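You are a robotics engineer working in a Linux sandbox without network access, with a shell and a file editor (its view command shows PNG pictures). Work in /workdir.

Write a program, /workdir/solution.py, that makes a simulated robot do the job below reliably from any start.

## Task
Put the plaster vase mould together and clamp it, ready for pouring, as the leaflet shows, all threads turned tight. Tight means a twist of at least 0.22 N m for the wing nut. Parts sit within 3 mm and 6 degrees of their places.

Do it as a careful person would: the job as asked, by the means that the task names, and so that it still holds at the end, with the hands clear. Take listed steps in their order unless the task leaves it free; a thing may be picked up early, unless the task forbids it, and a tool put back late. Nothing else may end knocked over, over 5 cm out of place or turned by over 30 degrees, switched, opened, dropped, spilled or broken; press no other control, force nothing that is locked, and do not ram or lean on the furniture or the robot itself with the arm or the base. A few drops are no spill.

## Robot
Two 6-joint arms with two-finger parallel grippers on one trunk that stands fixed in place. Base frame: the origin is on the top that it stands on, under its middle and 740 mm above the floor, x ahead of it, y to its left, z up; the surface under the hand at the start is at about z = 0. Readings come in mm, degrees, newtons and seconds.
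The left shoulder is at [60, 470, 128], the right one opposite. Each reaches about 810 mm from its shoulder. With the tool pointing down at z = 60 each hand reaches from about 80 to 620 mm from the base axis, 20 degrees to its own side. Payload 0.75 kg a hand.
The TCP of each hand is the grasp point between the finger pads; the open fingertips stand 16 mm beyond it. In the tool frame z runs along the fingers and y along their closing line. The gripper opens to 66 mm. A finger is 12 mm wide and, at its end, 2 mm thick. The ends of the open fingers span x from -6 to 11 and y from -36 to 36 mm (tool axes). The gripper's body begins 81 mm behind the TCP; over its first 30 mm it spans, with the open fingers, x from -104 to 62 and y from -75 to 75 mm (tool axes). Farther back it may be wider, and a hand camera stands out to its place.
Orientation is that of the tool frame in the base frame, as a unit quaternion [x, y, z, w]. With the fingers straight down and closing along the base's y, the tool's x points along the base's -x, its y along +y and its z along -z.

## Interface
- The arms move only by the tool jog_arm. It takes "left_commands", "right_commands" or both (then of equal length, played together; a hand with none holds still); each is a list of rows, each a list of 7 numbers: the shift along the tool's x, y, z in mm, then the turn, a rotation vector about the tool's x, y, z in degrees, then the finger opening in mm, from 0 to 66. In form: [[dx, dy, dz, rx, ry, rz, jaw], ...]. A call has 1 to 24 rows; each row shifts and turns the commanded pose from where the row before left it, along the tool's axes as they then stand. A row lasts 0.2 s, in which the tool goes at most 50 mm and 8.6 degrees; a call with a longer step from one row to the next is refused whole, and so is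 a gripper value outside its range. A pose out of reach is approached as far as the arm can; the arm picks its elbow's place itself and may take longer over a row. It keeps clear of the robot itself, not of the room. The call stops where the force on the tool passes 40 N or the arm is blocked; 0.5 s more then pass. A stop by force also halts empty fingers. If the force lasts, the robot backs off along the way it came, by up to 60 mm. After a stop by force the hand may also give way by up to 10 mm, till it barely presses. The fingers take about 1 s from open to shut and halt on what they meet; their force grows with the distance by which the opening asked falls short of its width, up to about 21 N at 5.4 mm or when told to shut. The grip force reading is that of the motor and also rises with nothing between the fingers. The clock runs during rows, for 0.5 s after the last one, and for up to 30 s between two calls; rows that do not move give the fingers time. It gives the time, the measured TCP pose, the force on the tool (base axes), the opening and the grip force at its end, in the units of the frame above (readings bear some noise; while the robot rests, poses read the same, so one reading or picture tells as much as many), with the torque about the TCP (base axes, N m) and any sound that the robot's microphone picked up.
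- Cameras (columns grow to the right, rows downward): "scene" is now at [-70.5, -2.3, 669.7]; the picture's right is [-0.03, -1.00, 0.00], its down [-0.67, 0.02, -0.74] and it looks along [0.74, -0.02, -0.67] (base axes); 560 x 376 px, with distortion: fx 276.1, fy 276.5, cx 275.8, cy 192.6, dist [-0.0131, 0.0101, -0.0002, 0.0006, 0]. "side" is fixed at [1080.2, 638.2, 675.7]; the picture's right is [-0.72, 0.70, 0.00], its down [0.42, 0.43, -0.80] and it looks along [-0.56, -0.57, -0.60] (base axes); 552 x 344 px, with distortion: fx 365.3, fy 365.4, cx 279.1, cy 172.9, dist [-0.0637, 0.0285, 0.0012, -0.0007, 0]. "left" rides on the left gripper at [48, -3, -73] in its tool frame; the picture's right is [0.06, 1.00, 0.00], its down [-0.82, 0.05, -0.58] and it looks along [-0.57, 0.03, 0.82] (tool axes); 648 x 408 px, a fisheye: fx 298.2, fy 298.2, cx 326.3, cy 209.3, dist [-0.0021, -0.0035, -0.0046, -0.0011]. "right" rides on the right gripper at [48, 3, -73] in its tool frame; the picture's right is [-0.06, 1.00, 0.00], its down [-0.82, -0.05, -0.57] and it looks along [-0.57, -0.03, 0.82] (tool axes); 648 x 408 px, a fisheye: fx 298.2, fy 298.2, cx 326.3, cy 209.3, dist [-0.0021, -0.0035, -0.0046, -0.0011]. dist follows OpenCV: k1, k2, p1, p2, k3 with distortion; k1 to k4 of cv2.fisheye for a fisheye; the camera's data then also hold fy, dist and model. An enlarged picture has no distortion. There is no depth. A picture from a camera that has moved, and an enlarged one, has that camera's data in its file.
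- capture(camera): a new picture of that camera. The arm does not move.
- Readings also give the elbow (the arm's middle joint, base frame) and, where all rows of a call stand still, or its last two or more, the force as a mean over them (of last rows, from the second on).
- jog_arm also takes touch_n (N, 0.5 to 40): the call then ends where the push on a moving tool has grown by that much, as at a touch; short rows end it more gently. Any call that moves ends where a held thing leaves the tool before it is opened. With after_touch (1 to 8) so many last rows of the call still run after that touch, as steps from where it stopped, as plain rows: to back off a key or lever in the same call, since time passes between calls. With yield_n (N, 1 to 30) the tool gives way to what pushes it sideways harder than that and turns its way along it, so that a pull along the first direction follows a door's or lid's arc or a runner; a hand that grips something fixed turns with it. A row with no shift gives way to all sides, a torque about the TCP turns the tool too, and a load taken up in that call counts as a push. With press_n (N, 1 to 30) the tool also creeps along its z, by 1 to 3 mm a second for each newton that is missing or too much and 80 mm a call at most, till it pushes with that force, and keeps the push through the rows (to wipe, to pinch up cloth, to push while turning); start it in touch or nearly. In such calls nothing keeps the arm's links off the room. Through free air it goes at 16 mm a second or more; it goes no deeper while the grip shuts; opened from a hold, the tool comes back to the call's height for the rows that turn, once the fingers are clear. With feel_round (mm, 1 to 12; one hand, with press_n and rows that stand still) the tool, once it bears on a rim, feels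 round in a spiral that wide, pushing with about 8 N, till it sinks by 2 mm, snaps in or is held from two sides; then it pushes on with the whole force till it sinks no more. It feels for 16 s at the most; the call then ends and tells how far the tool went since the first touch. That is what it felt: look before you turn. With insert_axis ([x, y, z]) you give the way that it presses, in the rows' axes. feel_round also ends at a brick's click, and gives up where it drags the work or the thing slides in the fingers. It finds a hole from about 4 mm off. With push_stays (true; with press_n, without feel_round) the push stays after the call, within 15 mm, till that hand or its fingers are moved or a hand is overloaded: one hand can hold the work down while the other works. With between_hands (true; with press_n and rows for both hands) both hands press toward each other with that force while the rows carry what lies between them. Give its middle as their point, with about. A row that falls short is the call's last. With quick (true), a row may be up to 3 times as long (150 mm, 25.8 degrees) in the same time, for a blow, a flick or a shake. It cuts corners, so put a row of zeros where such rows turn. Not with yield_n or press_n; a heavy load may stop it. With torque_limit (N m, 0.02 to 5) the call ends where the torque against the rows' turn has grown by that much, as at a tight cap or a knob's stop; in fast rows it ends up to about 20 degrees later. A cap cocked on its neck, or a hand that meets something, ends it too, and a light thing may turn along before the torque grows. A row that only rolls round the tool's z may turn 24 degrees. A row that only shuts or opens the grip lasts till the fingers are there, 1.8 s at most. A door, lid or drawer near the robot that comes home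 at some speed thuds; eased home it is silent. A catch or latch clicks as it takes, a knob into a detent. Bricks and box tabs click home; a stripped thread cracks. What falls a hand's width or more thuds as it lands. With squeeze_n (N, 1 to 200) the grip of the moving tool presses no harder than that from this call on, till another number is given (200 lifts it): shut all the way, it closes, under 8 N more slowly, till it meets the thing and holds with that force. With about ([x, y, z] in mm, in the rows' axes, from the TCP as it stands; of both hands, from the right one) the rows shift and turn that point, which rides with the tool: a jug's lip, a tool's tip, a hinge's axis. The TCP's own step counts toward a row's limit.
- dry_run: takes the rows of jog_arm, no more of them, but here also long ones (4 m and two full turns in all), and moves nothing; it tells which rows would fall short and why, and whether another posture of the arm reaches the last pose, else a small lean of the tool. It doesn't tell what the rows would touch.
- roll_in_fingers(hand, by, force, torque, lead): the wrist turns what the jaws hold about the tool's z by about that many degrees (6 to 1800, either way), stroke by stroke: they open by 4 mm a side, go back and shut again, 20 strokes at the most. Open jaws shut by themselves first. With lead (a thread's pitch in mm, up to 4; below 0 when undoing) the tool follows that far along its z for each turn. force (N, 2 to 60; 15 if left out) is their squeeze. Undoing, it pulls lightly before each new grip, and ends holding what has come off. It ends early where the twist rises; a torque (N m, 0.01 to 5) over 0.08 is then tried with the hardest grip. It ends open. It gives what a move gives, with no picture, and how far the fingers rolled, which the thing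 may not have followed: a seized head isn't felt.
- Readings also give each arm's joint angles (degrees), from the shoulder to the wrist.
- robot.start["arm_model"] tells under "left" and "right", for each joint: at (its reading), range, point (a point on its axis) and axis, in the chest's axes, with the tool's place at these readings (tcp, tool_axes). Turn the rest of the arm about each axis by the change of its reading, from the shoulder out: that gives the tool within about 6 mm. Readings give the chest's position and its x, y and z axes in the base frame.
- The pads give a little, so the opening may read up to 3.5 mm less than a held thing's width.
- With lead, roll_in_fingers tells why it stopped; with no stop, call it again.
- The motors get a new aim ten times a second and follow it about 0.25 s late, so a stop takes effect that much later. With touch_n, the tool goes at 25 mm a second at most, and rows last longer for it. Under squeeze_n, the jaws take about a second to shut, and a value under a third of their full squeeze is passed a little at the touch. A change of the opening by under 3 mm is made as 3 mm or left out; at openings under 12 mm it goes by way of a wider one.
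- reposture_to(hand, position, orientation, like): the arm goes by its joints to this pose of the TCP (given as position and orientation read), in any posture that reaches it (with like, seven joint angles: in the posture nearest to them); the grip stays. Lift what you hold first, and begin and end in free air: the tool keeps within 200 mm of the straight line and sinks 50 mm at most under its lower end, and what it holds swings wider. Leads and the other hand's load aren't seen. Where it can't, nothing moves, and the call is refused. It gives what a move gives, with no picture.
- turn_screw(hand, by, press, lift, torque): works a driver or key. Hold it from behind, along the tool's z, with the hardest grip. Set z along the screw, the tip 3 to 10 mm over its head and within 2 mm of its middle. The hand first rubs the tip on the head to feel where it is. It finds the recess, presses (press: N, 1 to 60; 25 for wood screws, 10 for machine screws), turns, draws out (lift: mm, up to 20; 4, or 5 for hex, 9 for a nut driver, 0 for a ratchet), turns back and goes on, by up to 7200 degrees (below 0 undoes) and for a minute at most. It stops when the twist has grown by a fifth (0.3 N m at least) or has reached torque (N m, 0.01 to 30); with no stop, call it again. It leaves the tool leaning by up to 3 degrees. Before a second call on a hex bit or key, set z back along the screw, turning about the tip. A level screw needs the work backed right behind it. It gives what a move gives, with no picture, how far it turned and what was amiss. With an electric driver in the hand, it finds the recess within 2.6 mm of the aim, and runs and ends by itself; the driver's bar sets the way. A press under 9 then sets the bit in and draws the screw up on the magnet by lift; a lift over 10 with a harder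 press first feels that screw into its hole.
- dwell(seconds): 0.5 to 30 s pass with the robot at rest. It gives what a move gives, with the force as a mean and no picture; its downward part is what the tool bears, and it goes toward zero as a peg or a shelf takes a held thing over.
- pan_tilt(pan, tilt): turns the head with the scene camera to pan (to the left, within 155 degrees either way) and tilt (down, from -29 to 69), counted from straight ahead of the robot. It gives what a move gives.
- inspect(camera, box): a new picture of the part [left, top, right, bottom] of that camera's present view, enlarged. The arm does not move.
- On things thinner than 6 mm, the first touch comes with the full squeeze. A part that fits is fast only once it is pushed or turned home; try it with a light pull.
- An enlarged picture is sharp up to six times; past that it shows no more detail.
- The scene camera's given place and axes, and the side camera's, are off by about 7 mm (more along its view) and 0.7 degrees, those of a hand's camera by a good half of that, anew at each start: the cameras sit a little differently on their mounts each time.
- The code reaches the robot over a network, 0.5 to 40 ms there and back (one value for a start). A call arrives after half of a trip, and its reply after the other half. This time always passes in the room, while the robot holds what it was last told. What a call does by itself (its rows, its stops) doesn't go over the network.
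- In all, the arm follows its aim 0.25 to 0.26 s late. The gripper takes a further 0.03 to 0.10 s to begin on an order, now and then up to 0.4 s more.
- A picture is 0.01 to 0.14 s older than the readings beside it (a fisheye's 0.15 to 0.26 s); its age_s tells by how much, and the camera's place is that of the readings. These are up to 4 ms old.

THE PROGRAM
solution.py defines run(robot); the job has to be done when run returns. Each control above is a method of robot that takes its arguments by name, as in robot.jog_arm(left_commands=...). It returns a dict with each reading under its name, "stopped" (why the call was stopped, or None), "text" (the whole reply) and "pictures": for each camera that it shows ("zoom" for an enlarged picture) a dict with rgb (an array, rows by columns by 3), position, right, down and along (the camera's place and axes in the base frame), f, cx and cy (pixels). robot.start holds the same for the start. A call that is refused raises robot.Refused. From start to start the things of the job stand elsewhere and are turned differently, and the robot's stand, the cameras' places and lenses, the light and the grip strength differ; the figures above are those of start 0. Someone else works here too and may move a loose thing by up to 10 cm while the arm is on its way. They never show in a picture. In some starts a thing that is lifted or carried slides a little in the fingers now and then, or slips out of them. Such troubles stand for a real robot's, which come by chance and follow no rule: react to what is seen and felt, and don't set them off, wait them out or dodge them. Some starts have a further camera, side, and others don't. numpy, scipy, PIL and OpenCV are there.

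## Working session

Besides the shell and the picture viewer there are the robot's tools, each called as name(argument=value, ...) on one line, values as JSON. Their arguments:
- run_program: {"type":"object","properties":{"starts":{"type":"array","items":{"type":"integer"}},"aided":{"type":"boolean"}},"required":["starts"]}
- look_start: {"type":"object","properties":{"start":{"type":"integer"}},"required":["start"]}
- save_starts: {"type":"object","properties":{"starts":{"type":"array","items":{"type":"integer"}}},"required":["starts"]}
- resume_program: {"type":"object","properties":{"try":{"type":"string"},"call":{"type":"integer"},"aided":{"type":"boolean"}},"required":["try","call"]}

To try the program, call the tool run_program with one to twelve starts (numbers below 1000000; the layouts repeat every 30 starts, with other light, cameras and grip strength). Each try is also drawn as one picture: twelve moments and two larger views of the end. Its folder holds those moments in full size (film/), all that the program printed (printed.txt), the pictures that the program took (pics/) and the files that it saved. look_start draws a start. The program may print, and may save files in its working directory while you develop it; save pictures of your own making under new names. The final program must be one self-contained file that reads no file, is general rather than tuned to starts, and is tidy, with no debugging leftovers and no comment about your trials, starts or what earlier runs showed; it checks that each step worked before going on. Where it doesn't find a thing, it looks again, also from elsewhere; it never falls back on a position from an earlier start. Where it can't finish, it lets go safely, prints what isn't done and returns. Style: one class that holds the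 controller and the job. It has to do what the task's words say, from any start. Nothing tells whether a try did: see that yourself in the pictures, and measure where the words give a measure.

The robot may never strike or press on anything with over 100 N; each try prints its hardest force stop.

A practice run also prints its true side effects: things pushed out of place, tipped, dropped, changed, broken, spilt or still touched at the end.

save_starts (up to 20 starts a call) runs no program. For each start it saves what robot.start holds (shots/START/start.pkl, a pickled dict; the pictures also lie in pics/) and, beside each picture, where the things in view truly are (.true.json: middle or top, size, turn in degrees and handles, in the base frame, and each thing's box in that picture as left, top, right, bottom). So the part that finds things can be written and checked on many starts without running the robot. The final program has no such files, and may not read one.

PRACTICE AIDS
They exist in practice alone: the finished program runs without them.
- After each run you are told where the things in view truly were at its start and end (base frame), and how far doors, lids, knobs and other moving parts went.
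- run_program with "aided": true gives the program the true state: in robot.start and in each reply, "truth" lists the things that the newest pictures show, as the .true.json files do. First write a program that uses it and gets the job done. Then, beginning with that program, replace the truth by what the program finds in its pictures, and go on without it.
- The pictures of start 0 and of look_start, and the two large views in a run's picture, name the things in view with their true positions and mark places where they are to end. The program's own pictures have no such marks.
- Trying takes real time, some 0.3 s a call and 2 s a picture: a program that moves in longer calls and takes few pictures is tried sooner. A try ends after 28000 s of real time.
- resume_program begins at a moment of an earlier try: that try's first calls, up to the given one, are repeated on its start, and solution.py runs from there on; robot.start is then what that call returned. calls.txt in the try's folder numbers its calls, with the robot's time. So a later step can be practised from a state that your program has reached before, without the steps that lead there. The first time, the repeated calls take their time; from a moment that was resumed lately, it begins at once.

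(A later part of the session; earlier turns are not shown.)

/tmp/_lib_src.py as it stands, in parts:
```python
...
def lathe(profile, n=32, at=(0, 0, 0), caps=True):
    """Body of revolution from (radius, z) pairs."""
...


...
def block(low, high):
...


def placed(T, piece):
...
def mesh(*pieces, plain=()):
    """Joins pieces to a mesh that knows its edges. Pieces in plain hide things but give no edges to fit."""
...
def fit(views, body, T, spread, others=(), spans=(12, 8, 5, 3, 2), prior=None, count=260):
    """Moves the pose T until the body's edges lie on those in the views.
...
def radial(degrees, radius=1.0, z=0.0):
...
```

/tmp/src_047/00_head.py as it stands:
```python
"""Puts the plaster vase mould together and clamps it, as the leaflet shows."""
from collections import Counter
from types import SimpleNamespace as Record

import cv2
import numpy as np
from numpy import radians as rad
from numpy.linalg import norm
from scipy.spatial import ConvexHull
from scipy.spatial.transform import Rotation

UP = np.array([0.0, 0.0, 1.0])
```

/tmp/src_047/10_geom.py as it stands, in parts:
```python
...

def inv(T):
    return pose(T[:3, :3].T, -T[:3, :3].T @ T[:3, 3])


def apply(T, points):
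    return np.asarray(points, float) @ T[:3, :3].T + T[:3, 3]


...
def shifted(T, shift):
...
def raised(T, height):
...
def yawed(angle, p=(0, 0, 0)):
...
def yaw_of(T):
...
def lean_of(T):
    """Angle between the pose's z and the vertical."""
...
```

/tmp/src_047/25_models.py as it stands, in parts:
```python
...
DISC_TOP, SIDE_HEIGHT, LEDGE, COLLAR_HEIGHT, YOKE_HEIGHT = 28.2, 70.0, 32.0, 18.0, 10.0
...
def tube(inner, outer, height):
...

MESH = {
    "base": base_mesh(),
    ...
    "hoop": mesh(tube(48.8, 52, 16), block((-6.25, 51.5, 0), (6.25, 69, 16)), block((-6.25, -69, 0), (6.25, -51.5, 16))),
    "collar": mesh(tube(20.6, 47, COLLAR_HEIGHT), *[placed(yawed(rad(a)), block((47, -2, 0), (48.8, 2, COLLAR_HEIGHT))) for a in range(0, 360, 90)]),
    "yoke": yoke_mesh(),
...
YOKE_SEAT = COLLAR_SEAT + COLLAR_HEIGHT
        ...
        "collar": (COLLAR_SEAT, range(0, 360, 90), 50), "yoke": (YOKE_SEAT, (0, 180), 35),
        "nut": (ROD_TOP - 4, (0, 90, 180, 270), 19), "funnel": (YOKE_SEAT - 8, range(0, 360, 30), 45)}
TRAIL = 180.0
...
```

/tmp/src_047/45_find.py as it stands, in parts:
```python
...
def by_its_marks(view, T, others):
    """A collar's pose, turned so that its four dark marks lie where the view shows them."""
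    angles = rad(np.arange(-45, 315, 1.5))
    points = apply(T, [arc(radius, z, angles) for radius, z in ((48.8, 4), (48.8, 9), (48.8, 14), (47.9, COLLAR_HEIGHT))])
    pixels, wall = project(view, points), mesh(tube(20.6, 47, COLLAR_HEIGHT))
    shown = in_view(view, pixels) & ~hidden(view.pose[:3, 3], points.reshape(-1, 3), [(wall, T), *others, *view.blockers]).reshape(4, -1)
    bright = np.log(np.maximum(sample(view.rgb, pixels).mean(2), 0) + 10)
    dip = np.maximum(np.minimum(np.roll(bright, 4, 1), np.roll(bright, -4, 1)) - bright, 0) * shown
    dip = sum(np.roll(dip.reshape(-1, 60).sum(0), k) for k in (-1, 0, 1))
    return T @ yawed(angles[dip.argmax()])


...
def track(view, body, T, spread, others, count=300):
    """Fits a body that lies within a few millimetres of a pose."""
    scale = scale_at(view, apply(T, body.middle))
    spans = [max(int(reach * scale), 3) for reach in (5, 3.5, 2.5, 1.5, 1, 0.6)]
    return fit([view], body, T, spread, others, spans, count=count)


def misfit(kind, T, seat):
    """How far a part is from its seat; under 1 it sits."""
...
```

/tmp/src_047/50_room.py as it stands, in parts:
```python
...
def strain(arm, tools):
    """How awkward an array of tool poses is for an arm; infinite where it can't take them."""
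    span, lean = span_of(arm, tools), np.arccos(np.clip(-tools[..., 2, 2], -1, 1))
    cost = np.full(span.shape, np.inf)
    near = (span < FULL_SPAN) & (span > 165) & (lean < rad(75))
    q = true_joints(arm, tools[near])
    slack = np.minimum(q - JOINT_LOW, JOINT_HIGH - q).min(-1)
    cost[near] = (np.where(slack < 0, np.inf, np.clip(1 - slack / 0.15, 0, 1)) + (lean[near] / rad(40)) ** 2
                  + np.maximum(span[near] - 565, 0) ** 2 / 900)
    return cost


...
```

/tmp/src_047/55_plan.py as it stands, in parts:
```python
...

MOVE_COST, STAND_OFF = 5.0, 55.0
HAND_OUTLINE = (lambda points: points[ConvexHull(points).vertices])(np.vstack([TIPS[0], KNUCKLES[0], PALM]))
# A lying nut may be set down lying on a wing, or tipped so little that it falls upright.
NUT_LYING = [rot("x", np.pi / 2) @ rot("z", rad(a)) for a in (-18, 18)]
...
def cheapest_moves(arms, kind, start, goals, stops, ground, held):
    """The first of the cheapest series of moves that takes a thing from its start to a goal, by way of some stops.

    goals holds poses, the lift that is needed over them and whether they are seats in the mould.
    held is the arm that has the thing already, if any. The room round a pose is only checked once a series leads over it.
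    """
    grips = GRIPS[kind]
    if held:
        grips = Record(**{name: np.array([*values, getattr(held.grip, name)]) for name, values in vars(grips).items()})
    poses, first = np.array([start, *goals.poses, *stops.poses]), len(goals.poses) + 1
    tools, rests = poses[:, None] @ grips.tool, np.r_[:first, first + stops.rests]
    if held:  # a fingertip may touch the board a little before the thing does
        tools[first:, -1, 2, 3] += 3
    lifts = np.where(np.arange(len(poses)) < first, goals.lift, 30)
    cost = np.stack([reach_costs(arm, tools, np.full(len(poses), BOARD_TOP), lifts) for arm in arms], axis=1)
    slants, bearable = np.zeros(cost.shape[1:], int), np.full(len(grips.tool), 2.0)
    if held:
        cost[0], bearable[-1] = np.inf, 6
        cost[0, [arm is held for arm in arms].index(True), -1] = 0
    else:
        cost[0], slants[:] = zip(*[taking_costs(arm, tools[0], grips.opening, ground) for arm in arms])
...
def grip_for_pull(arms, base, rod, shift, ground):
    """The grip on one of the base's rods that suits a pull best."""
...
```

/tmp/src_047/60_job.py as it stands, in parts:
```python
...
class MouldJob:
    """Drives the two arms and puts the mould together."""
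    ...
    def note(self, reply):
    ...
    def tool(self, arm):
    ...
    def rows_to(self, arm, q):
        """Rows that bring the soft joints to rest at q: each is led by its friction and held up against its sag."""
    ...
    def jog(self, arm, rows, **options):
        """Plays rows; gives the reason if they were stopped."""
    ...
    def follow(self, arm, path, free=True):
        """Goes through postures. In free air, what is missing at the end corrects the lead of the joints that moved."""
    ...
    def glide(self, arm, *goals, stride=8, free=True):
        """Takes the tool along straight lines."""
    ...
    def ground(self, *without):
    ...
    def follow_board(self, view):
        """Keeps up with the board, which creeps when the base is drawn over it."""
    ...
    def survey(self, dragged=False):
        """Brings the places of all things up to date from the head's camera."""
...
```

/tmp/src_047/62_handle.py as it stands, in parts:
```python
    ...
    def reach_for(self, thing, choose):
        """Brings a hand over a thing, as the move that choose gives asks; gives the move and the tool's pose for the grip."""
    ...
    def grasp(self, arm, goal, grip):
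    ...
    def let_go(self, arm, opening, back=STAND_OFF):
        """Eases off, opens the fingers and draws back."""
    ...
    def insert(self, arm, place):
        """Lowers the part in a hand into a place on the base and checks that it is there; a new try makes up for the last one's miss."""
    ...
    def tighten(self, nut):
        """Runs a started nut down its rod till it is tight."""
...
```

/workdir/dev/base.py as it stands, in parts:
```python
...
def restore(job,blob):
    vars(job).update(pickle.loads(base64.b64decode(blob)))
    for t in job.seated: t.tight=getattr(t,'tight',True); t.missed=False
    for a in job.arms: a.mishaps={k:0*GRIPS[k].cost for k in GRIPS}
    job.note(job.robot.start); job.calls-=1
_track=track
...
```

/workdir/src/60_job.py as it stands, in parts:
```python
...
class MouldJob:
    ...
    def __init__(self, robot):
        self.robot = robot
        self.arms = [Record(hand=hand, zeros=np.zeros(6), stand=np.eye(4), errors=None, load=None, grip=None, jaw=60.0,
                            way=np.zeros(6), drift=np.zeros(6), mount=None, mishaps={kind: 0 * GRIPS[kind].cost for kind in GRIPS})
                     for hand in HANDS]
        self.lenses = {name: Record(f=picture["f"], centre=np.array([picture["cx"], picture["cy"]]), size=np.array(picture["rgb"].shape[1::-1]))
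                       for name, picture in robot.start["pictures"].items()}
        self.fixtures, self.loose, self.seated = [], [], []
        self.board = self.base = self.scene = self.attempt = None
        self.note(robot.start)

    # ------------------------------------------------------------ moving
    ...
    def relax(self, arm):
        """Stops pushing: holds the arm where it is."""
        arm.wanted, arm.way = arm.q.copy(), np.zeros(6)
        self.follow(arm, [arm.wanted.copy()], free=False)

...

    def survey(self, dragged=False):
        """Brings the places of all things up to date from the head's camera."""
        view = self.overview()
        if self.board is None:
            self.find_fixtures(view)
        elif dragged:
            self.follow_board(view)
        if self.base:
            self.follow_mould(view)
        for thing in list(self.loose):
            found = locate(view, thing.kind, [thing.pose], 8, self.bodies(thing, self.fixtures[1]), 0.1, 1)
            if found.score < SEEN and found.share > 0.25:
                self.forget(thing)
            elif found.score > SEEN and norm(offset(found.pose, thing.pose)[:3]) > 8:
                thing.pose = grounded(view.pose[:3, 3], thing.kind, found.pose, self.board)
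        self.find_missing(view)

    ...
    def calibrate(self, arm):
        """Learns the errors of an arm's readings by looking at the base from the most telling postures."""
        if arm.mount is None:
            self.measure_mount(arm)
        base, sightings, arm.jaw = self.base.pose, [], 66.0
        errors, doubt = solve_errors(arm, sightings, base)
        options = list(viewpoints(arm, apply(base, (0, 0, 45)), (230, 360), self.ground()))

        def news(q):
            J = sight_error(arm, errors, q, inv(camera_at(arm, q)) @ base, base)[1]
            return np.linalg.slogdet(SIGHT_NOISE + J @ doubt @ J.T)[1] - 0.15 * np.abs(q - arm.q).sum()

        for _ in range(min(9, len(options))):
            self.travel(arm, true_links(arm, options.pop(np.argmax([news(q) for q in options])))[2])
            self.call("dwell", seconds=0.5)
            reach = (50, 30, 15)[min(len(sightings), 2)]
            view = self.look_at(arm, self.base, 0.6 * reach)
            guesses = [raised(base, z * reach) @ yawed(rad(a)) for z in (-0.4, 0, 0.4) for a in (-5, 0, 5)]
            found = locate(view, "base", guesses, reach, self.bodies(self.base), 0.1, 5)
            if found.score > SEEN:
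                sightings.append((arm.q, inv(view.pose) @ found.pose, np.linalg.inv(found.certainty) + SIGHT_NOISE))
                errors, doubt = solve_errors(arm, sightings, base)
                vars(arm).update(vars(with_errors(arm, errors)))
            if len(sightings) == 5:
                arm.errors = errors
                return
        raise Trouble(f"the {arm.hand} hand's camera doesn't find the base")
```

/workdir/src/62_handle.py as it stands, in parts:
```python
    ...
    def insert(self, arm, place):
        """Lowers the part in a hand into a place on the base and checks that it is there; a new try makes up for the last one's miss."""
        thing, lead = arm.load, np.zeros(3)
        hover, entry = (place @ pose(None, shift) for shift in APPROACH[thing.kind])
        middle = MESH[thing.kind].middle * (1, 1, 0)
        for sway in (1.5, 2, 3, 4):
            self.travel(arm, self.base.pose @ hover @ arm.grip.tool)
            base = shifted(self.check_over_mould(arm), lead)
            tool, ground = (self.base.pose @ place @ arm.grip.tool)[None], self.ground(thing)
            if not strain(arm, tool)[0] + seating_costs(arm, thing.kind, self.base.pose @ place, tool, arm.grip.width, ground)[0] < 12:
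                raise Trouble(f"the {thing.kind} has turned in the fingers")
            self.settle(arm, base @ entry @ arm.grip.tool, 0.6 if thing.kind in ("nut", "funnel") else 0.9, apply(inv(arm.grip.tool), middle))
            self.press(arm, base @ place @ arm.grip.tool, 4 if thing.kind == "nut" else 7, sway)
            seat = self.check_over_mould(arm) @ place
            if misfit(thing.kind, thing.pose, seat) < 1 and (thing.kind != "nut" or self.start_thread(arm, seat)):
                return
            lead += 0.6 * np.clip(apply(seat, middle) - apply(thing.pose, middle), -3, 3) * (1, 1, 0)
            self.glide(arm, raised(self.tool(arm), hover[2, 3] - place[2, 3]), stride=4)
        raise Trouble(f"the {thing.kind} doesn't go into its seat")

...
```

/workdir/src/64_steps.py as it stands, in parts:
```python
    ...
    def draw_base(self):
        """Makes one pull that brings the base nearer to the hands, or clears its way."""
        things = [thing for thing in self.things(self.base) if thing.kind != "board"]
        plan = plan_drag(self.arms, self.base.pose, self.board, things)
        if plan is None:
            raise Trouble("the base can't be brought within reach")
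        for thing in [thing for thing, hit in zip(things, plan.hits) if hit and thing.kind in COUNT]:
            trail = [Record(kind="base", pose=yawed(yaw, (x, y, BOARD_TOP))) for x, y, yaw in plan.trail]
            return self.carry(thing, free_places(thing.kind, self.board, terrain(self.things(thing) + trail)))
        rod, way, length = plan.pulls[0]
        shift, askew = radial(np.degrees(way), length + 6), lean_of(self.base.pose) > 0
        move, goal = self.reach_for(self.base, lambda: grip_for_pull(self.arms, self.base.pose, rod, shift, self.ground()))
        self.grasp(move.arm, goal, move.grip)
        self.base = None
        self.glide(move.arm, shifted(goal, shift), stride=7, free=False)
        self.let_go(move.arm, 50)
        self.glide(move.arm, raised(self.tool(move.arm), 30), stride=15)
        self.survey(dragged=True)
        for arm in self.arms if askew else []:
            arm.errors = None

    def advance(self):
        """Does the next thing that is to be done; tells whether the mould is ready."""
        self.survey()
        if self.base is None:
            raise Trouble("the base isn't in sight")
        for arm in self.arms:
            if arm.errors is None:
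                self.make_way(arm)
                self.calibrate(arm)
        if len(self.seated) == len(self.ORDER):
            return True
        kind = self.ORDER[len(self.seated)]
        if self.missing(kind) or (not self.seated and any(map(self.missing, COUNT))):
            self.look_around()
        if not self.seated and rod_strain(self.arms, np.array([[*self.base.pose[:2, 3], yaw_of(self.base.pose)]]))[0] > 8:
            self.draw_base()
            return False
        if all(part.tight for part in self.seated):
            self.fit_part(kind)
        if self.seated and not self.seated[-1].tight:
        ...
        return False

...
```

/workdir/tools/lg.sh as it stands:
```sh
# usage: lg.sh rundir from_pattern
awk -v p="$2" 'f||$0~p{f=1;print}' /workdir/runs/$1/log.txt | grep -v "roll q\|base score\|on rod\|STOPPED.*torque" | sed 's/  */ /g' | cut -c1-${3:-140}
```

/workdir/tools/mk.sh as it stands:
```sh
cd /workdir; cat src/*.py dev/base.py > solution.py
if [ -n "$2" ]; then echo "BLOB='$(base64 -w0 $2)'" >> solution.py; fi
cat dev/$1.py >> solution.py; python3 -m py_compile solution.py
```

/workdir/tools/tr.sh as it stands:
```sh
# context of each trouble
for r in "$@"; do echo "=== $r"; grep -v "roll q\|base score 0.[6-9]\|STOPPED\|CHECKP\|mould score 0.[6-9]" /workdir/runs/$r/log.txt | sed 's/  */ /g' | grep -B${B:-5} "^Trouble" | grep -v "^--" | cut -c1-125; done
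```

```bash
cd /workdir; cat > /tmp/e.py <<'E'
import sys; sys.path.insert(0,'tools'); from ed import *
cut('src/10_geom.py','def inv(T):','def apply(','')
sub('src/00_head.py','from numpy.linalg import norm','from numpy.linalg import inv, norm')
for f in ('57_calibration','60_job'):
    s=open(f'src/{f}.py').read().replace('np.linalg.inv(','inv('); open(f'src/{f}.py','w').write(s)
# collar
sub('src/25_models.py','''mesh(tube(20.6, 47, COLLAR_HEIGHT), *[placed(yawed(rad(a)), block((47, -2, 0), (48.8, 2, COLLAR_HEIGHT))) for a in range(0, 360, 90)]),''',
 '''mesh(COLLAR_RING, *[placed(yawed(rad(a)), block((45.7, -2.27, 1.5), (47.45, 2.27, COLLAR_HEIGHT + 0.05))) for a in range(0, 360, 90)]),''')
sub('src/25_models.py','MESH = {','''COLLAR_RING = lathe([(21.2, 0), (47.3, 0), (47.3, COLLAR_HEIGHT - 0.95), (46.55, COLLAR_HEIGHT), (21.4, COLLAR_HEIGHT), (21.2, 0)], caps=False)
MESH = {''')
sub('src/45_find.py','((48.8, 4), (48.8, 9), (48.8, 14), (47.9, COLLAR_HEIGHT))','((47.4, 4), (47.4, 9), (47.4, 14), (46.5, COLLAR_HEIGHT))')
sub('src/45_find.py','mesh(tube(20.6, 47, COLLAR_HEIGHT))','mesh(COLLAR_RING)')
sub('src/45_find.py','''    return fit([view], body, T, spread, others, spans, count=count)
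''','''    found = fit([view], body, T, spread, others, spans, count=count)
    if body is MESH["collar"]:
        turned = fit([view], body, by_its_marks(view, found.pose, others), spread, others, spans[3:], count=count)
        return max(found, turned, key=lambda found: found.score)
    return found
''')
sub('src/25_models.py','(YOKE_SEAT - 8, range','(YOKE_SEAT - 7, range')
sub('src/50_room.py','np.clip(1 - slack / 0.15, 0, 1))','3 * np.clip(1 - slack / 0.2, 0, 1) ** 2)')
sub('src/55_plan.py','''    if held:  # a fingertip may touch the board a little before the thing does
        tools[first:, -1, 2, 3] += 3''','''    if held:
        tools[:, -1, 2, 3] += SMALL_DROP''')
sub('src/55_plan.py','MOVE_COST, STAND_OFF = 5.0, 55.0\n','''MOVE_COST, STAND_OFF = 5.0, 55.0
SMALL_DROP = 3.0  # a fingertip may touch down so much before what it holds
''')
sub('src/62_handle.py','(self.base.pose @ place @ arm.grip.tool)[None]','raised(self.base.pose @ place @ arm.grip.tool, SMALL_DROP)[None]')
sub('src/62_handle.py','if misfit(thing.kind, thing.pose, seat) < 1 and','if misfit(thing.kind, thing.pose, seat) < 1.5 and')
sub('src/60_job.py','self.follow(arm, [arm.wanted.copy()], free=False)','self.jog(arm, self.rows_to(arm, arm.q) + self.rows_to(arm, arm.q))')
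sub('src/60_job.py','def survey(self, dragged=False):','def survey(self):')
sub('src/60_job.py','''        elif dragged:
            self.follow_board(view)
        if self.base:
''','''        elif self.base is None:
            self.follow_board(view)
        else:
''')
sub('src/60_job.py','''self.scene = self.attempt = None
''','''self.scene = self.attempt = None
        self.pulls = 0
''')
cut('src/64_steps.py','        rod, way, length = plan.pulls[0]','    def advance','''        rod, way, length = plan.pulls[0]
        way, askew = radial(np.degrees(way)), lean_of(self.base.pose) > rad(1)
        move, goal = self.reach_for(self.base, lambda: grip_for_pull(self.arms, self.base.pose, rod, way * length, self.ground()))
        self.grasp(move.arm, goal, move.grip)
        self.base, lead = None, 5
        for arm in self.arms if askew else []:
            arm.errors = None
        for _ in range(3):  # the soft arm stays behind its command
            self.glide(move.arm, shifted(goal, way * (length + lead)), stride=7, free=False)
            lead = min(lead + length - (self.tool(move.arm) - goal)[:3, 3] @ way, 40)
        self.let_go(move.arm, 50)
        self.glide(move.arm, raised(self.tool(move.arm), 30), stride=15)

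''')
sub('src/64_steps.py','''        things = [thing for thing in self.things(self.base) if thing.kind != "board"]
''','''        self.pulls += 1
        things = [thing for thing in self.things(self.base) if thing.kind != "board"]
''')
sub('src/64_steps.py','''yaw_of(self.base.pose)]]))[0] > 8:''','''yaw_of(self.base.pose)]]))[0] > 8 * max(self.pulls - 4, 1):''')
sub('dev/base.py',"    job.note(job.robot.start); job.calls-=1","    job.pulls=getattr(job,'pulls',0); job.note(job.robot.start); job.calls-=1")
E
python3 /tmp/e.py; cat > dev/t17.py <<'E'
def run(robot):
    job=MouldJob(robot); restore(job,BLOB)
    job.survey()
    for nut in [t for t in job.seated if t.kind=='nut']:
        job.tighten(nut)
E
grep -n "CHECKPOINT\|^\[" runs/047_start48/log.txt | tail -8; grep "roll q\|on rod" runs/047_start48/log.txt | tail -22 | tr '\n' ';'; sh tools/tf.sh 2>&1 | tail -12
```

```text
221:[771] tighten nut
268:CHECKPOINT 10 call 669
270:[983] fit_part nut
277:[1010] set_down left  
292:[1103] tighten nut
321:CHECKPOINT 11 call 832
323:[1262] fit_part funnel
337:CHECKPOINT 12 call 875
   roll q -75 M 0.16 False;   roll q 105 M -0.07 True;   roll q 108 M 0.63 False;   on rod, left 0.7;   on rod, left 7.7;   roll q -25 M 0.08 False;   roll q -71 M 0.14 False;   roll q -71 M 0.11 False;   roll q -71 M 0.10 False;   on rod, left 5.7;   roll q -96 M 0.10 False;   roll q -71 M 0.13 False;   roll q -72 M 0.07 False;   roll q -71 M 0.12 False;   on rod, left 3.2;   roll q -105 M 0.06 False;   roll q -71 M 0.10 False;   roll q -71 M 0.07 False;   roll q 99 M -0.12 True;   roll q 102 M 0.41 False;   roll q 105 M 0.56 False;   on rod, left 1.7;18 0.91 0.73 3s [-9.  1.] z 13.1 
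19 0.93 0.73 4s [-3.  9.] z 13.4 
20 0.90 0.79 3s [2. 1.] z 13.2 
21 0.91 0.76 4s [  4. -19.] z 12.1 
22 0.90 0.71 3s [4. 4.] z 13.2 
23 0.89 0.73 4s [-5.  4.] z 13.6 
24 0.90 0.73 4s [-5.  3.] z 12.6 side [11.  1. -6.] y-1 t2
25 0.87 0.73 5s [-3. -0.] z 13.0 
26 0.87 0.73 4s [1. 8.] z 12.9 
27 0.88 0.74 5s [3. 0.] z 13.1 
28 0.91 0.74 5s [ 6. -8.] z 13.4 
29 0.89 0.74 4s [ -0. -17.] z 10.3 side [ 8. -2. -5.] y-1 t1; side [-7.  1.  2.] y-1 t1
```

```bash
cd /workdir; cat /tmp/o1 /tmp/o2 2>/dev/null | sort -n | cut -c1-150 | awk 'NF>8' | head -20; sh tools/mk.sh t17 runs/047_start48/cp_12.pkl
```

```text
1 0.89 0.72 4s [3. 6.] z 12.5 collar [ 9.  3. -4.] y0 t0
7 0.88 0.70 5s [12. -3.] z 13.2 collar [ 9.  0. -2.] y0 t0; side [-5.  3.  5.] y-1 t0; side [-6. -2.  4.] y-0 t0
11 0.86 0.74 4s [ 2. -6.] z 11.0 funnel [ 7.  4. -3.] y0 t-0
21 0.91 0.76 4s [  4. -19.] z 12.1 
24 0.90 0.73 4s [-5.  3.] z 12.6 side [11.  1. -6.] y-1 t2
28 0.91 0.74 5s [ 6. -8.] z 13.4 
29 0.89 0.74 4s [ -0. -17.] z 10.3 side [ 8. -2. -5.] y-1 t1; side [-7.  1.  2.] y-1 t1
```

resume_program(try="047_start48", call=875)

```text
start 48: the program ran to its end; ended at 1389 s after 52 calls; force stops 0; side effects: none; picture: runs/048_start48/film.png
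truly, at the start (base frame, mm): mould base middle [424.0, -51.0, 81.0], turned 90.0 degrees; plaster mould side middle [501.0, -323.0, 50.0], turned 76.0 degrees; plaster mould side middle [344.0, -318.0, 50.0], turned -18.0 degrees; plaster mould side middle [460.0, -210.0, 50.0], turned -6.0 degrees; plaster mould side middle [585.0, -437.0, 50.0], turned -137.0 degrees; mould hoop middle [588.0, 107.0, 20.0], turned 12.0 degrees; plaster mould collar middle [540.0, 320.0, 21.0], turned 141.0 degrees; wooden yoke middle [331.0, 220.0, 29.0], turned 90.0 degrees; slip funnel middle [396.0, 332.0, 40.0], turned -175.0 degrees; wing nut middle [416.0, 97.0, 20.0], turned -96.0 degrees; wing nut middle [394.0, 179.0, 20.0], turned -170.0 degrees; vase mould leaflet middle [170.0, -30.0, 133.0], turned 90.0 degrees; mould ware board middle [454.0, -51.0, 16.0], turned 90.0 degrees
truly, at the end (base frame, mm): mould base middle [386.0, -39.0, 81.0], turned 93.0 degrees; plaster mould side middle [388.0, -73.0, 78.0], turned -86.0 degrees; plaster mould side middle [419.0, -37.0, 78.0], turned 3.0 degrees; plaster mould side middle [384.0, -6.0, 78.0], turned 93.0 degrees; plaster mould side middle [352.0, -41.0, 78.0], turned -177.0 degrees; mould hoop middle [385.0, -40.0, 80.0], turned 94.0 degrees; plaster mould collar middle [385.0, -39.0, 119.0], turned 3.0 degrees; wooden yoke middle [385.0, -40.0, 133.0], turned -87.0 degrees; slip funnel middle [385.0, -40.0, 147.0], turned 11.0 degrees; wing nut middle [391.0, -117.0, 149.0], turned 169.0 degrees; wing nut middle [382.0, 39.0, 149.0], turned 65.0 degrees; mould ware board middle [452.0, -50.0, 16.0], turned 90.0 degrees; vase mould leaflet middle [170.0, -30.0, 133.0], turned 90.0 degrees
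   v1 base score 0.84 share 0.26 moved [ 0.4 -0.3 -0.1  0.1  0.1 -0.1]
   v1 nut score 0.77 share 0.94 moved [ 0.6  0.4 -0.1 -0.1  0.2 90. ]
   on rod, left 0.5
   roll q 54 M 0.08 False
   roll q 57 M 0.11 False
   STOPPED stopped in row 8 (left hand): the torque grew by the amount asked; the commanded pose is now the measured one
   roll q 108 M -0.07 True
   roll q 112 M 0.16 False
   roll q 114 M 0.82 False
   v2 base score 0.84 share 0.23 moved [ 0.4 -0.5  0.  -0.   0.1 -0.1]
   v2 nut score 0.78 share 0.91 moved [ 1.4  0.2 -0.2 -0.4 -0.5 82.4]
   on rod, left 0.3
   v3 base score 0.78 share 0.21 moved [-0.3 -0.2  0.2 -0.  -0.  -0.1]
   v3 nut score 0.82 share 0.93 moved [  0.6   0.3  -0.4   0.8  -0.3 -89. ]
   on rod, left 1.3
   settle 7 calls, left [1.1 0.7 2.2]
   roll q 54 M 0.13 False
   STOPPED stopped in row 8 (right hand): the torque grew by the amount asked; the commanded pose is now the measured one
   roll q 106 M -0.12 True
   roll q 108 M 0.12 False
   roll q 112 M 0.55 False
   v4 base score 0.83 share 0.06 moved [-0.2 -0.3  0.  -0.   0.1 -0. ]
   v4 nut score 0.89 share 0.92 moved [  0.8   0.9   0.   -0.7  -0.2 -98.8]
   on rod, left 1.3
```

```bash
cd /workdir; sh tools/mk.sh full; rm -rf /tmp/src_049; cp -r src /tmp/src_049; du -sh runs; df -h /workdir | tail -1
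```

```text
5.3G	runs
/dev/vda        252G  7.5G   74G  10% /
```

run_program(starts=[62,34,36,41,59,54])

```text
start 62: the program ran to its end; ended at 1223 s after 850 calls; force stops 0; side effects: none; picture: runs/049_start62/film.png
truly, at the start (base frame, mm): mould base middle [425.0, -80.0, 81.0], turned 90.0 degrees; plaster mould side middle [401.0, -373.0, 50.0], turned 16.0 degrees; plaster mould side middle [561.0, -196.0, 50.0], turned -117.0 degrees; plaster mould side middle [579.0, -374.0, 50.0], turned 59.0 degrees; plaster mould side middle [586.0, -447.0, 50.0], turned 80.0 degrees; mould hoop middle [530.0, 120.0, 20.0], turned 90.0 degrees; plaster mould collar middle [563.0, 308.0, 21.0], turned -79.0 degrees; wooden yoke middle [330.0, 190.0, 29.0], turned 90.0 degrees; slip funnel middle [411.0, 202.0, 39.0], turned -36.0 degrees; wing nut middle [405.0, 100.0, 23.0], turned 90.0 degrees; wing nut middle [300.0, -36.0, 21.0], turned 20.0 degrees; vase mould leaflet middle [169.0, -67.0, 133.0], turned 90.0 degrees; mould ware board middle [455.0, -80.0, 16.0], turned 90.0 degrees
truly, at the end (base frame, mm): mould base middle [398.0, -31.0, 81.0], turned 97.0 degrees; plaster mould side middle [402.0, -65.0, 78.0], turned -83.0 degrees; plaster mould side middle [431.0, -27.0, 78.0], turned 7.0 degrees; plaster mould side middle [394.0, 2.0, 78.0], turned 97.0 degrees; plaster mould side middle [365.0, -35.0, 78.0], turned -173.0 degrees; mould hoop middle [399.0, -31.0, 80.0], turned 99.0 degrees; plaster mould collar middle [398.0, -31.0, 119.0], turned -84.0 degrees; wooden yoke middle [399.0, -32.0, 133.0], turned -83.0 degrees; slip funnel middle [398.0, -32.0, 147.0], turned 90.0 degrees; wing nut middle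 [389.0, 46.0, 149.0], turned 75.0 degrees; wing nut middle [407.0, -109.0, 149.0], turned 176.0 degrees
The mould is together and clamped.

start 34: the program ran to its end; ended at 1409 s after 899 calls; force stops 0; side effects: none; picture: runs/049_start34/film.png
truly, at the start (base frame, mm): mould base middle [419.0, -22.0, 81.0], turned -153.0 degrees; plaster mould side middle [507.0, -383.0, 50.0], turned 67.0 degrees; plaster mould side middle [574.0, -286.0, 50.0], turned 91.0 degrees; plaster mould side middle [608.0, -24.0, 50.0], turned -163.0 degrees; plaster mould side middle [404.0, -318.0, 50.0], turned 179.0 degrees; mould hoop middle [460.0, 216.0, 20.0], turned -10.0 degrees; plaster mould collar middle [601.0, 378.0, 21.0], turned 130.0 degrees; wooden yoke middle [329.0, 285.0, 29.0], turned 90.0 degrees; slip funnel middle [414.0, 360.0, 41.0], turned 90.0 degrees; wing nut middle [600.0, 114.0, 21.0], turned -86.0 degrees; wing nut middle [268.0, 365.0, 7.0], turned -72.0 degrees; vase mould leaflet middle [163.0, 8.0, 133.0], turned 89.0 degrees; mould ware board middle [452.0, 15.0, 16.0], turned 90.0 degrees
truly, at the end (base frame, mm): mould base middle [375.0, 26.0, 81.0], turned -92.0 degrees; plaster mould side middle [408.0, 24.0, 78.0], turned -2.0 degrees; plaster mould side middle [376.0, 59.0, 78.0], turned 88.0 degrees; plaster mould side middle [341.0, 27.0, 78.0], turned 177.0 degrees; plaster mould side middle [373.0, -8.0, 78.0], turned -92.0 degrees; mould hoop middle [375.0, 25.0, 80.0], turned -92.0 degrees; plaster mould collar middle [374.0, 25.0, 119.0], turned 88.0 degrees; wooden yoke middle [375.0, 26.0, 133.0], turned -92.0 degrees; slip funnel middle [374.0, 25.0, 147.0], turned 175.0 degrees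; wing nut middle [378.0, 104.0, 149.0], turned 86.0 degrees; wing nut middle [372.0, -52.0, 149.0], turned -175.0 degrees
Trouble: the hoop has turned in the fingers.
The mould is together and clamped.

start 36: the program ran to its end; ended at 1503 s after 990 calls; force stops 1, the hardest at 40 N; side effects: none; picture: runs/049_start36/film.png
truly, at the start (base frame, mm): mould base middle [541.0, -186.0, 81.0], turned 86.0 degrees; plaster mould side middle [576.0, 5.0, 50.0], turned 125.0 degrees; plaster mould side middle [487.0, -360.0, 50.0], turned 179.0 degrees; plaster mould side middle [401.0, 47.0, 50.0], turned -137.0 degrees; plaster mould side middle [360.0, -257.0, 50.0], turned 34.0 degrees; mould hoop middle [521.0, 137.0, 20.0], turned -160.0 degrees; plaster mould collar middle [587.0, 337.0, 21.0], turned -157.0 degrees; wooden yoke middle [329.0, 237.0, 29.0], turned 91.0 degrees; slip funnel middle [413.0, 314.0, 41.0], turned 91.0 degrees; wing nut middle [445.0, 397.0, 10.0], turned -43.0 degrees; wing nut middle [307.0, 91.0, 21.0], turned -173.0 degrees; vase mould leaflet middle [166.0, -20.0, 133.0], turned 90.0 degrees; mould ware board middle [459.0, -30.0, 16.0], turned 91.0 degrees
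truly, at the end (base frame, mm): mould base middle [388.0, -25.0, 81.0], turned 104.0 degrees; plaster mould side middle [356.0, -33.0, 78.0], turned -166.0 degrees; plaster mould side middle [380.0, 7.0, 78.0], turned 103.0 degrees; plaster mould side middle [420.0, -17.0, 78.0], turned 14.0 degrees; plaster mould side middle [396.0, -57.0, 78.0], turned -76.0 degrees; mould hoop middle [389.0, -24.0, 80.0], turned -75.0 degrees; plaster mould collar middle [388.0, -25.0, 119.0], turned -166.0 degrees; wooden yoke middle [388.0, -26.0, 133.0], turned -76.0 degrees; slip funnel middle [388.0, -26.0, 147.0], turned -135.0 degrees; wing nut middle [407.0, -100.0, 149.0], turned 179.0 degrees; wing nut middle [370.0, 51.0, 149.0], turned 79.0 degrees
Trouble: the right arm was stopped: stopped in row 4 (right hand): the force on the tool passed its limit at 4
The mould is together and clamped.

start 41: the program ran to its end; ended at 1708 s after 1082 calls; force stops 0; side effects: none; picture: runs/049_start41/film.png
truly, at the start (base frame, mm): mould base middle [594.0, 38.0, 80.0], turned 90.0 degrees; plaster mould side middle [534.0, -170.0, 50.0], turned 173.0 degrees; plaster mould side middle [452.0, -325.0, 50.0], turned 19.0 degrees; plaster mould side middle [619.0, -261.0, 50.0], turned -177.0 degrees; plaster mould side middle [338.0, -288.0, 50.0], turned 120.0 degrees; mould hoop middle [532.0, 263.0, 20.0], turned 90.0 degrees; plaster mould collar middle [585.0, 415.0, 21.0], turned -45.0 degrees; wooden yoke middle [332.0, 332.0, 29.0], turned 90.0 degrees; slip funnel middle [454.0, 382.0, 40.0], turned 178.0 degrees; wing nut middle [412.0, 497.0, 9.0], turned -111.0 degrees; wing nut middle [327.0, 169.0, 20.0], turned 165.0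 degrees; vase mould leaflet middle [170.0, 53.0, 133.0], turned 91.0 degrees; mould ware board middle [457.0, 62.0, 16.0], turned 90.0 degrees
truly, at the end (base frame, mm): mould base middle [416.0, 34.0, 81.0], turned 75.0 degrees; plaster mould side middle [408.0, 1.0, 78.0], turned -106.0 degrees; plaster mould side middle [448.0, 24.0, 78.0], turned -15.0 degrees; plaster mould side middle [384.0, 42.0, 78.0], turned 165.0 degrees; plaster mould side middle [425.0, 65.0, 78.0], turned 75.0 degrees; mould hoop middle [416.0, 32.0, 80.0], turned 76.0 degrees; plaster mould collar middle [416.0, 33.0, 119.0], turned 75.0 degrees; wooden yoke middle [416.0, 33.0, 133.0], turned 75.0 degrees; slip funnel middle [417.0, 33.0, 147.0], turned 164.0 degrees; wing nut middle [395.0, -42.0, 149.0], turned 173.0 degrees; wing nut middle [437.0, 109.0, 149.0], turned -91.0 degrees
Trouble: the left arm was stopped: stopped in row 8 (left hand): the held thing left the tool; the commanded p
Trouble: the left arm was stopped: stopped in row 18 (left hand): the held thing left the tool; the commanded 
Trouble: the left arm was stopped: stopped in row 11 (left hand): the held thing left the tool; the commanded 
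Trouble: the left arm was stopped: stopped in row 3 (left hand): the held thing left the tool; the commanded p
Trouble: the mould isn't where it was.
The mould is together and clamped.

start 59: the program ran to its end; ended at 1199 s after 804 calls; force stops 0; side effects: none; picture: runs/049_start59/film.png
truly, at the start (base frame, mm): mould base middle [413.0, -94.0, 81.0], turned 153.0 degrees; plaster mould side middle [495.0, -284.0, 50.0], turned 147.0 degrees; plaster mould side middle [614.0, -179.0, 50.0], turned 52.0 degrees; plaster mould side middle [447.0, -475.0, 50.0], turned 24.0 degrees; plaster mould side middle [361.0, -454.0, 50.0], turned -45.0 degrees; mould hoop middle [582.0, 76.0, 20.0], turned 89.0 degrees; plaster mould collar middle [605.0, 255.0, 21.0], turned -154.0 degrees; wooden yoke middle [326.0, 189.0, 29.0], turned 90.0 degrees; slip funnel middle [464.0, 325.0, 39.0], turned 38.0 degrees; wing nut middle [397.0, 79.0, 21.0], turned 30.0 degrees; wing nut middle [416.0, 166.0, 21.0], turned -45.0 degrees; vase mould leaflet middle [166.0, -138.0, 133.0], turned 91.0 degrees; mould ware board middle [451.0, -81.0, 16.0], turned 90.0 degrees
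truly, at the end (base frame, mm): mould base middle [424.0, -13.0, 81.0], turned 98.0 degrees; plaster mould side middle [428.0, -46.0, 78.0], turned -82.0 degrees; plaster mould side middle [391.0, -17.0, 78.0], turned -171.0 degrees; plaster mould side middle [419.0, 20.0, 78.0], turned 98.0 degrees; plaster mould side middle [457.0, -8.0, 78.0], turned 8.0 degrees; mould hoop middle [423.0, -13.0, 80.0], turned 99.0 degrees; plaster mould collar middle [423.0, -12.0, 119.0], turned -172.0 degrees; wooden yoke middle [424.0, -12.0, 133.0], turned -82.0 degrees; slip funnel middle [465.0, 327.0, 39.0], turned 38.0 degrees; wing nut middle [413.0, 64.0, 149.0], turned -104.0 degrees; wing nut middle [417.0, 168.0, 21.0], turned -45.0 degrees
Trouble: no nut is within reach.
Trouble: no nut is within reach.
Trouble: no nut is within reach.
Trouble: no nut is within reach.
Trouble: no nut is within reach.
Trouble: no nut is within reach.
Trouble: no nut is within reach.
Trouble: no nut is within reach.
Not done: nut, funnel.

start 54: the program ran to its end; ended at 1162 s after 672 calls; force stops 0; side effects: none; picture: runs/049_start54/film.png
truly, at the start (base frame, mm): mould base middle [398.0, -213.0, 81.0], turned 97.0 degrees; plaster mould side middle [541.0, -169.0, 50.0], turned -105.0 degrees; plaster mould side middle [611.0, -359.0, 50.0], turned -40.0 degrees; plaster mould side middle [441.0, -372.0, 50.0], turned 98.0 degrees; plaster mould side middle [614.0, -78.0, 50.0], turned 43.0 degrees; mould hoop middle [575.0, 226.0, 20.0], turned -169.0 degrees; plaster mould collar middle [530.0, 369.0, 21.0], turned -9.0 degrees; wooden yoke middle [327.0, 238.0, 29.0], turned 91.0 degrees; slip funnel middle [411.0, 314.0, 41.0],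 turned 91.0 degrees; wing nut middle [420.0, 217.0, 21.0], turned 159.0 degrees; wing nut middle [592.0, 40.0, 21.0], turned -149.0 degrees; vase mould leaflet middle [164.0, -36.0, 133.0], turned 89.0 degrees; mould ware board middle [457.0, -30.0, 16.0], turned 91.0 degrees
truly, at the end (base frame, mm): mould base middle [364.0, -8.0, 81.0], turned 92.0 degrees; plaster mould side middle [398.0, -7.0, 78.0], turned 2.0 degrees; plaster mould side middle [363.0, 25.0, 78.0], turned 91.0 degrees; plaster mould side middle [365.0, -41.0, 78.0], turned -88.0 degrees; plaster mould side middle [331.0, -9.0, 78.0], turned -178.0 degrees; mould hoop middle [357.0, -8.0, 105.0], turned -88.0 degrees; plaster mould collar middle [530.0, 392.0, 21.0], turned -9.0 degrees; wooden yoke middle [326.0, 261.0, 29.0], turned 90.0 degrees; slip funnel middle [410.0, 341.0, 41.0], turned 90.0 degrees; wing nut middle [417.0, 240.0, 21.0], turned 158.0 degrees; wing nut middle [585.0, 60.0, 20.0], turned -149.0 degrees; mould ware board middle [450.0, -3.0, 16.0], turned 90.0 degrees; vase mould leaflet middle [164.0, -36.0, 133.0], turned 89.0 degrees
Trouble: the hoop doesn't go into its seat.
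Trouble: the hoop has turned in the fingers.
Trouble: the hoop doesn't sit right.
Trouble: the hoop has turned in the fingers.
Trouble: no hoop is within reach.
Trouble: no hoop is within reach.
Trouble: no hoop is within reach.
Trouble: no hoop is within reach.
Not done: hoop, collar, yoke, nut, nut, funnel.
```

```bash
cd /workdir; sh tools/lg.sh 049_start54 "fit_part hoop" 135 | grep -v "mould score 0.[6-9]\|CHECK" | head -62; B=6 sh tools/tr.sh 049_start34 049_start36
```

```text
[461] fit_part hoop
 plan hoop left cost 2.0 n1 lean 15/15 s0 w12 at [ 0. 62. 19.] from [573. 245.] t0 r0 to [365. -17. 72.] t0 0.1s
 plan hoop left cost 2.0 n1 lean 15/15 s0 w12 at [ 0. 62. 19.] from [573. 245.] t0 r0 to [365. -17. 72.] t0 0.2s
 v43 hoop score 0.87 share 0.92 moved [ 7.1 -8.2 3.3 0.2 -0. -0.6]
 closed 13.0 31.1
 v44 hoop score 0.70 share 0.30 moved [ 0.2 0.1 -0.3 -0. 0.1 -0.3]
 plan hoop left cost 0.8 n1 lean 15/15 s0 w12 at [-1. 62. 20.] from [580. 237.] t0 r-0 to [365. -17. 72.] t0 0.0s
 v45 hoop score 0.55 share 0.30 moved [-1.8 -0.3 1.1 -0. 2.2 0.6]
 v45 hoop score 0.69 share 0.31 moved [ 2.1 0.5 1. 1.8 -0.2 0.4]
 settle 3 calls, left [ 0.8 -0.2 -0.5]
 v46 hoop score 0.73 share 0.17 moved [ 0.1 0.2 0.6 -0.7 -0.7 -0.1]
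 misfit 4.67 [-0.3 0.9 -9.3 9.5 2.3 -0.5]
 v47 hoop score 0.57 share 0.30 moved [-1. -0.2 0.4 0.5 0. 0.8]
 settle 3 calls, left [ 0.4 -0.2 -0.3]
 v48 hoop score 0.59 share 0.17 moved [-0.2 0.2 1.2 0.4 -0.3 0.2]
 v48 hoop score 0.70 share 0.17 moved [ 0.8 0.1 1.1 -0.4 -0.8 -0.7]
 misfit 1.68 [-4.1 0.3 0.8 -0.7 5.9 -3.5]
 v49 hoop score 0.63 share 0.29 moved [-0. 0.9 0.8 3.4 -0.5 0.3]
 settle 3 calls, left [-0.6 0.2 -0.9]
 v50 hoop score 0.52 share 0.17 moved [-1.4 0.2 1.4 -0.7 -1.3 1. ]
 v50 hoop score 0.58 share 0.20 moved [ 0.3 0.5 -0.9 -2.3 0.5 0.8]
 misfit 4.49 [-1.3 0.9 -9. 0.3 2.6 0.6]
 v51 hoop score 0.34 share 0.30 moved [ 1.3 0.5 1.1 -0.4 -1.7 0.6]
 v51 hoop score 0.48 share 0.32 moved [ 0.8 -0.5 1.3 -0.1 -2.4 -0.5]
 v51 hoop score 0.56 share 0.15 moved [ 0.9 0.4 1.1 -0.6 2. 1.4]
 v51 hoop score 0.69 share 0.11 moved [-1.2 0.4 0. -2.1 6.1 0.7]
 settle 3 calls, left [ 0.8 0.3 -0.1]
 v52 hoop score 0.45 share 0.19 moved [ 0.1 -0.3 -0. -0.5 -0. -0. ]
 misfit 2.66 [ 2.4 1.1 -5.3 -0.3 0.1 -0.2]
Trouble: the hoop doesn't go into its seat.
 new ho(575,240,9/0)
[587] fit_part hoop
 plan hoop left cost 5.5 n1 lean 15/15 s0 w12 at [ 0. 62. 19.] from [575. 240.] t0 r0 to [368. -17. 72.] t0 0.1s
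 plan hoop left cost 5.5 n1 lean 15/15 s0 w12 at [ 0. 62. 19.] from [575. 240.] t0 r0 to [368. -17. 72.] t0 0.1s
 v54 hoop score 0.86 share 0.91 moved [ 6.4 -2.6 3.5 0.2 -0.1 -0.6]
 closed 13.0 31.1
 v55 hoop score 0.70 share 0.31 moved [ 0.8 0.2 1. -0.1 0.1 0.3]
 plan hoop left cost 0.8 n1 lean 14/15 s0 w12 at [-1. 62. 18.] from [581. 237.] t1 r-1 to [368. -17. 72.] t0 0.0s
 v56 hoop score 0.65 share 0.30 moved [-0.8 0. 1.1 -0.3 1.3 0.1]
 settle 7 calls, left [ 0.3 1. -0.1]
 v57 hoop score 0.61 share 0.18 moved [-1. 0.1 0.8 0.2 0.1 0.3]
 v57 hoop score 0.68 share 0.17 moved [ 0.9 0.3 0.5 0.4 -0.8 1. ]
 misfit 2.01 [-4.8 1.5 3. -0.2 5.1 -3.2]
 v58 hoop score 0.58 share 0.30 moved [-0.6 0.5 0.1 1.9 0.4 0.2]
 settle 5 calls, left [0.6 0.4 0.4]
 v59 hoop score 0.52 share 0.20 moved [ 0.2 0.4 0.1 -1. 0.5 0.5]
 v59 hoop score 0.64 share 0.19 moved [-0. 0.2 0.4 0.6 0.6 -0.2]
 misfit 9.19 [ -0.8 3.5 -18.4 18. 0.6 0.3]
 v60 hoop score 0.52 share 0.30 moved [ 0.9 0.1 -0.2 0.5 -0.2 -0.1]
 v60 hoop score 0.67 share 0.28 moved [ 1.7 0.9 0.4 1.2 -0.1 0.3]
Trouble: the hoop has turned in the fingers.
 new ho(576,241,9/0)
[683] fit_part hoop
 plan hoop left cost 7.0 n2 lean 0/0 s0 w12 at [ 0. 65. 19.] from [576. 241.] t0 r0 to [495. 169. 12.] t0 0.4s
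 plan hoop left cost 7.0 n2 lean 0/0 s0 w12 at [ 0. 65. 19.] from [576. 241.] t0 r0 to [495. 169. 12.] t0 0.4s
 v62 hoop score 0.91 share 0.54 moved [ 6.9 -3.4 3.5 0.5 -0.8 0.8]
 closed 13.0 31.1
 v63 hoop score 0.87 share 0.42 moved [ 0. -0.3 1.3 0.1 -0.2 -0.6]
 plan hoop left cost 2.9 n1 lean 1/0 s0 w12 at [-1. 65. 18.] from [582. 238.] t1 r1 to [368. -17. 72.] t0 0.0s
 v64 hoop score 0.88 share 0.50 moved [-0.1 0.1 -0.1 0.1 -0.5 1.2]
 settle 4 calls, left [-0.1 0.8 -0.5]
 v65 hoop score 0.24 share 0.04 moved [ 0.2 0.6 -0.7 1.1 -0.4 0.7]
=== 049_start34
 v50 hoop score 0.40 share 0.29 moved [-0. -0.5 1. 0.9 0.6 -0.7]
 v50 hoop score 0.46 share 0.31 moved [-0.7 0.1 -2.3 -0.9 2.5 -0.2]
 v50 hoop score 0.60 share 0.20 moved [ 1.1 -0.3 -1.4 -0.1 0.7 -0.8]
 v50 hoop score 0.63 share 0.29 moved [ 0.6 -1.1 -2.1 0.6 2.7 -0.7]
 misfit 28.47 [ 7.3 3.5 57. 18.5 -3.7 -0.4]
 v51 hoop score 0.76 share 0.29 moved [ 2. -0.4 -1.6 0. -0.8 -0.9]
Trouble: the hoop has turned in the fingers.
=== 049_start36
 pull 1 [-138.6 80. 0. ] ('right', np.float64(1.9), 15)
 closed 13.2 33.1
 new ba(454,-91,132/0)
[207] draw_base
 pull 1 [-25.9 96.6 0. ] ('right', np.float64(2.2), 30)
 closed 13.2 33.0
Trouble: the right arm was stopped: stopped in row 4 (right hand): the force on the tool passed its limit at 40 N (the readin
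```

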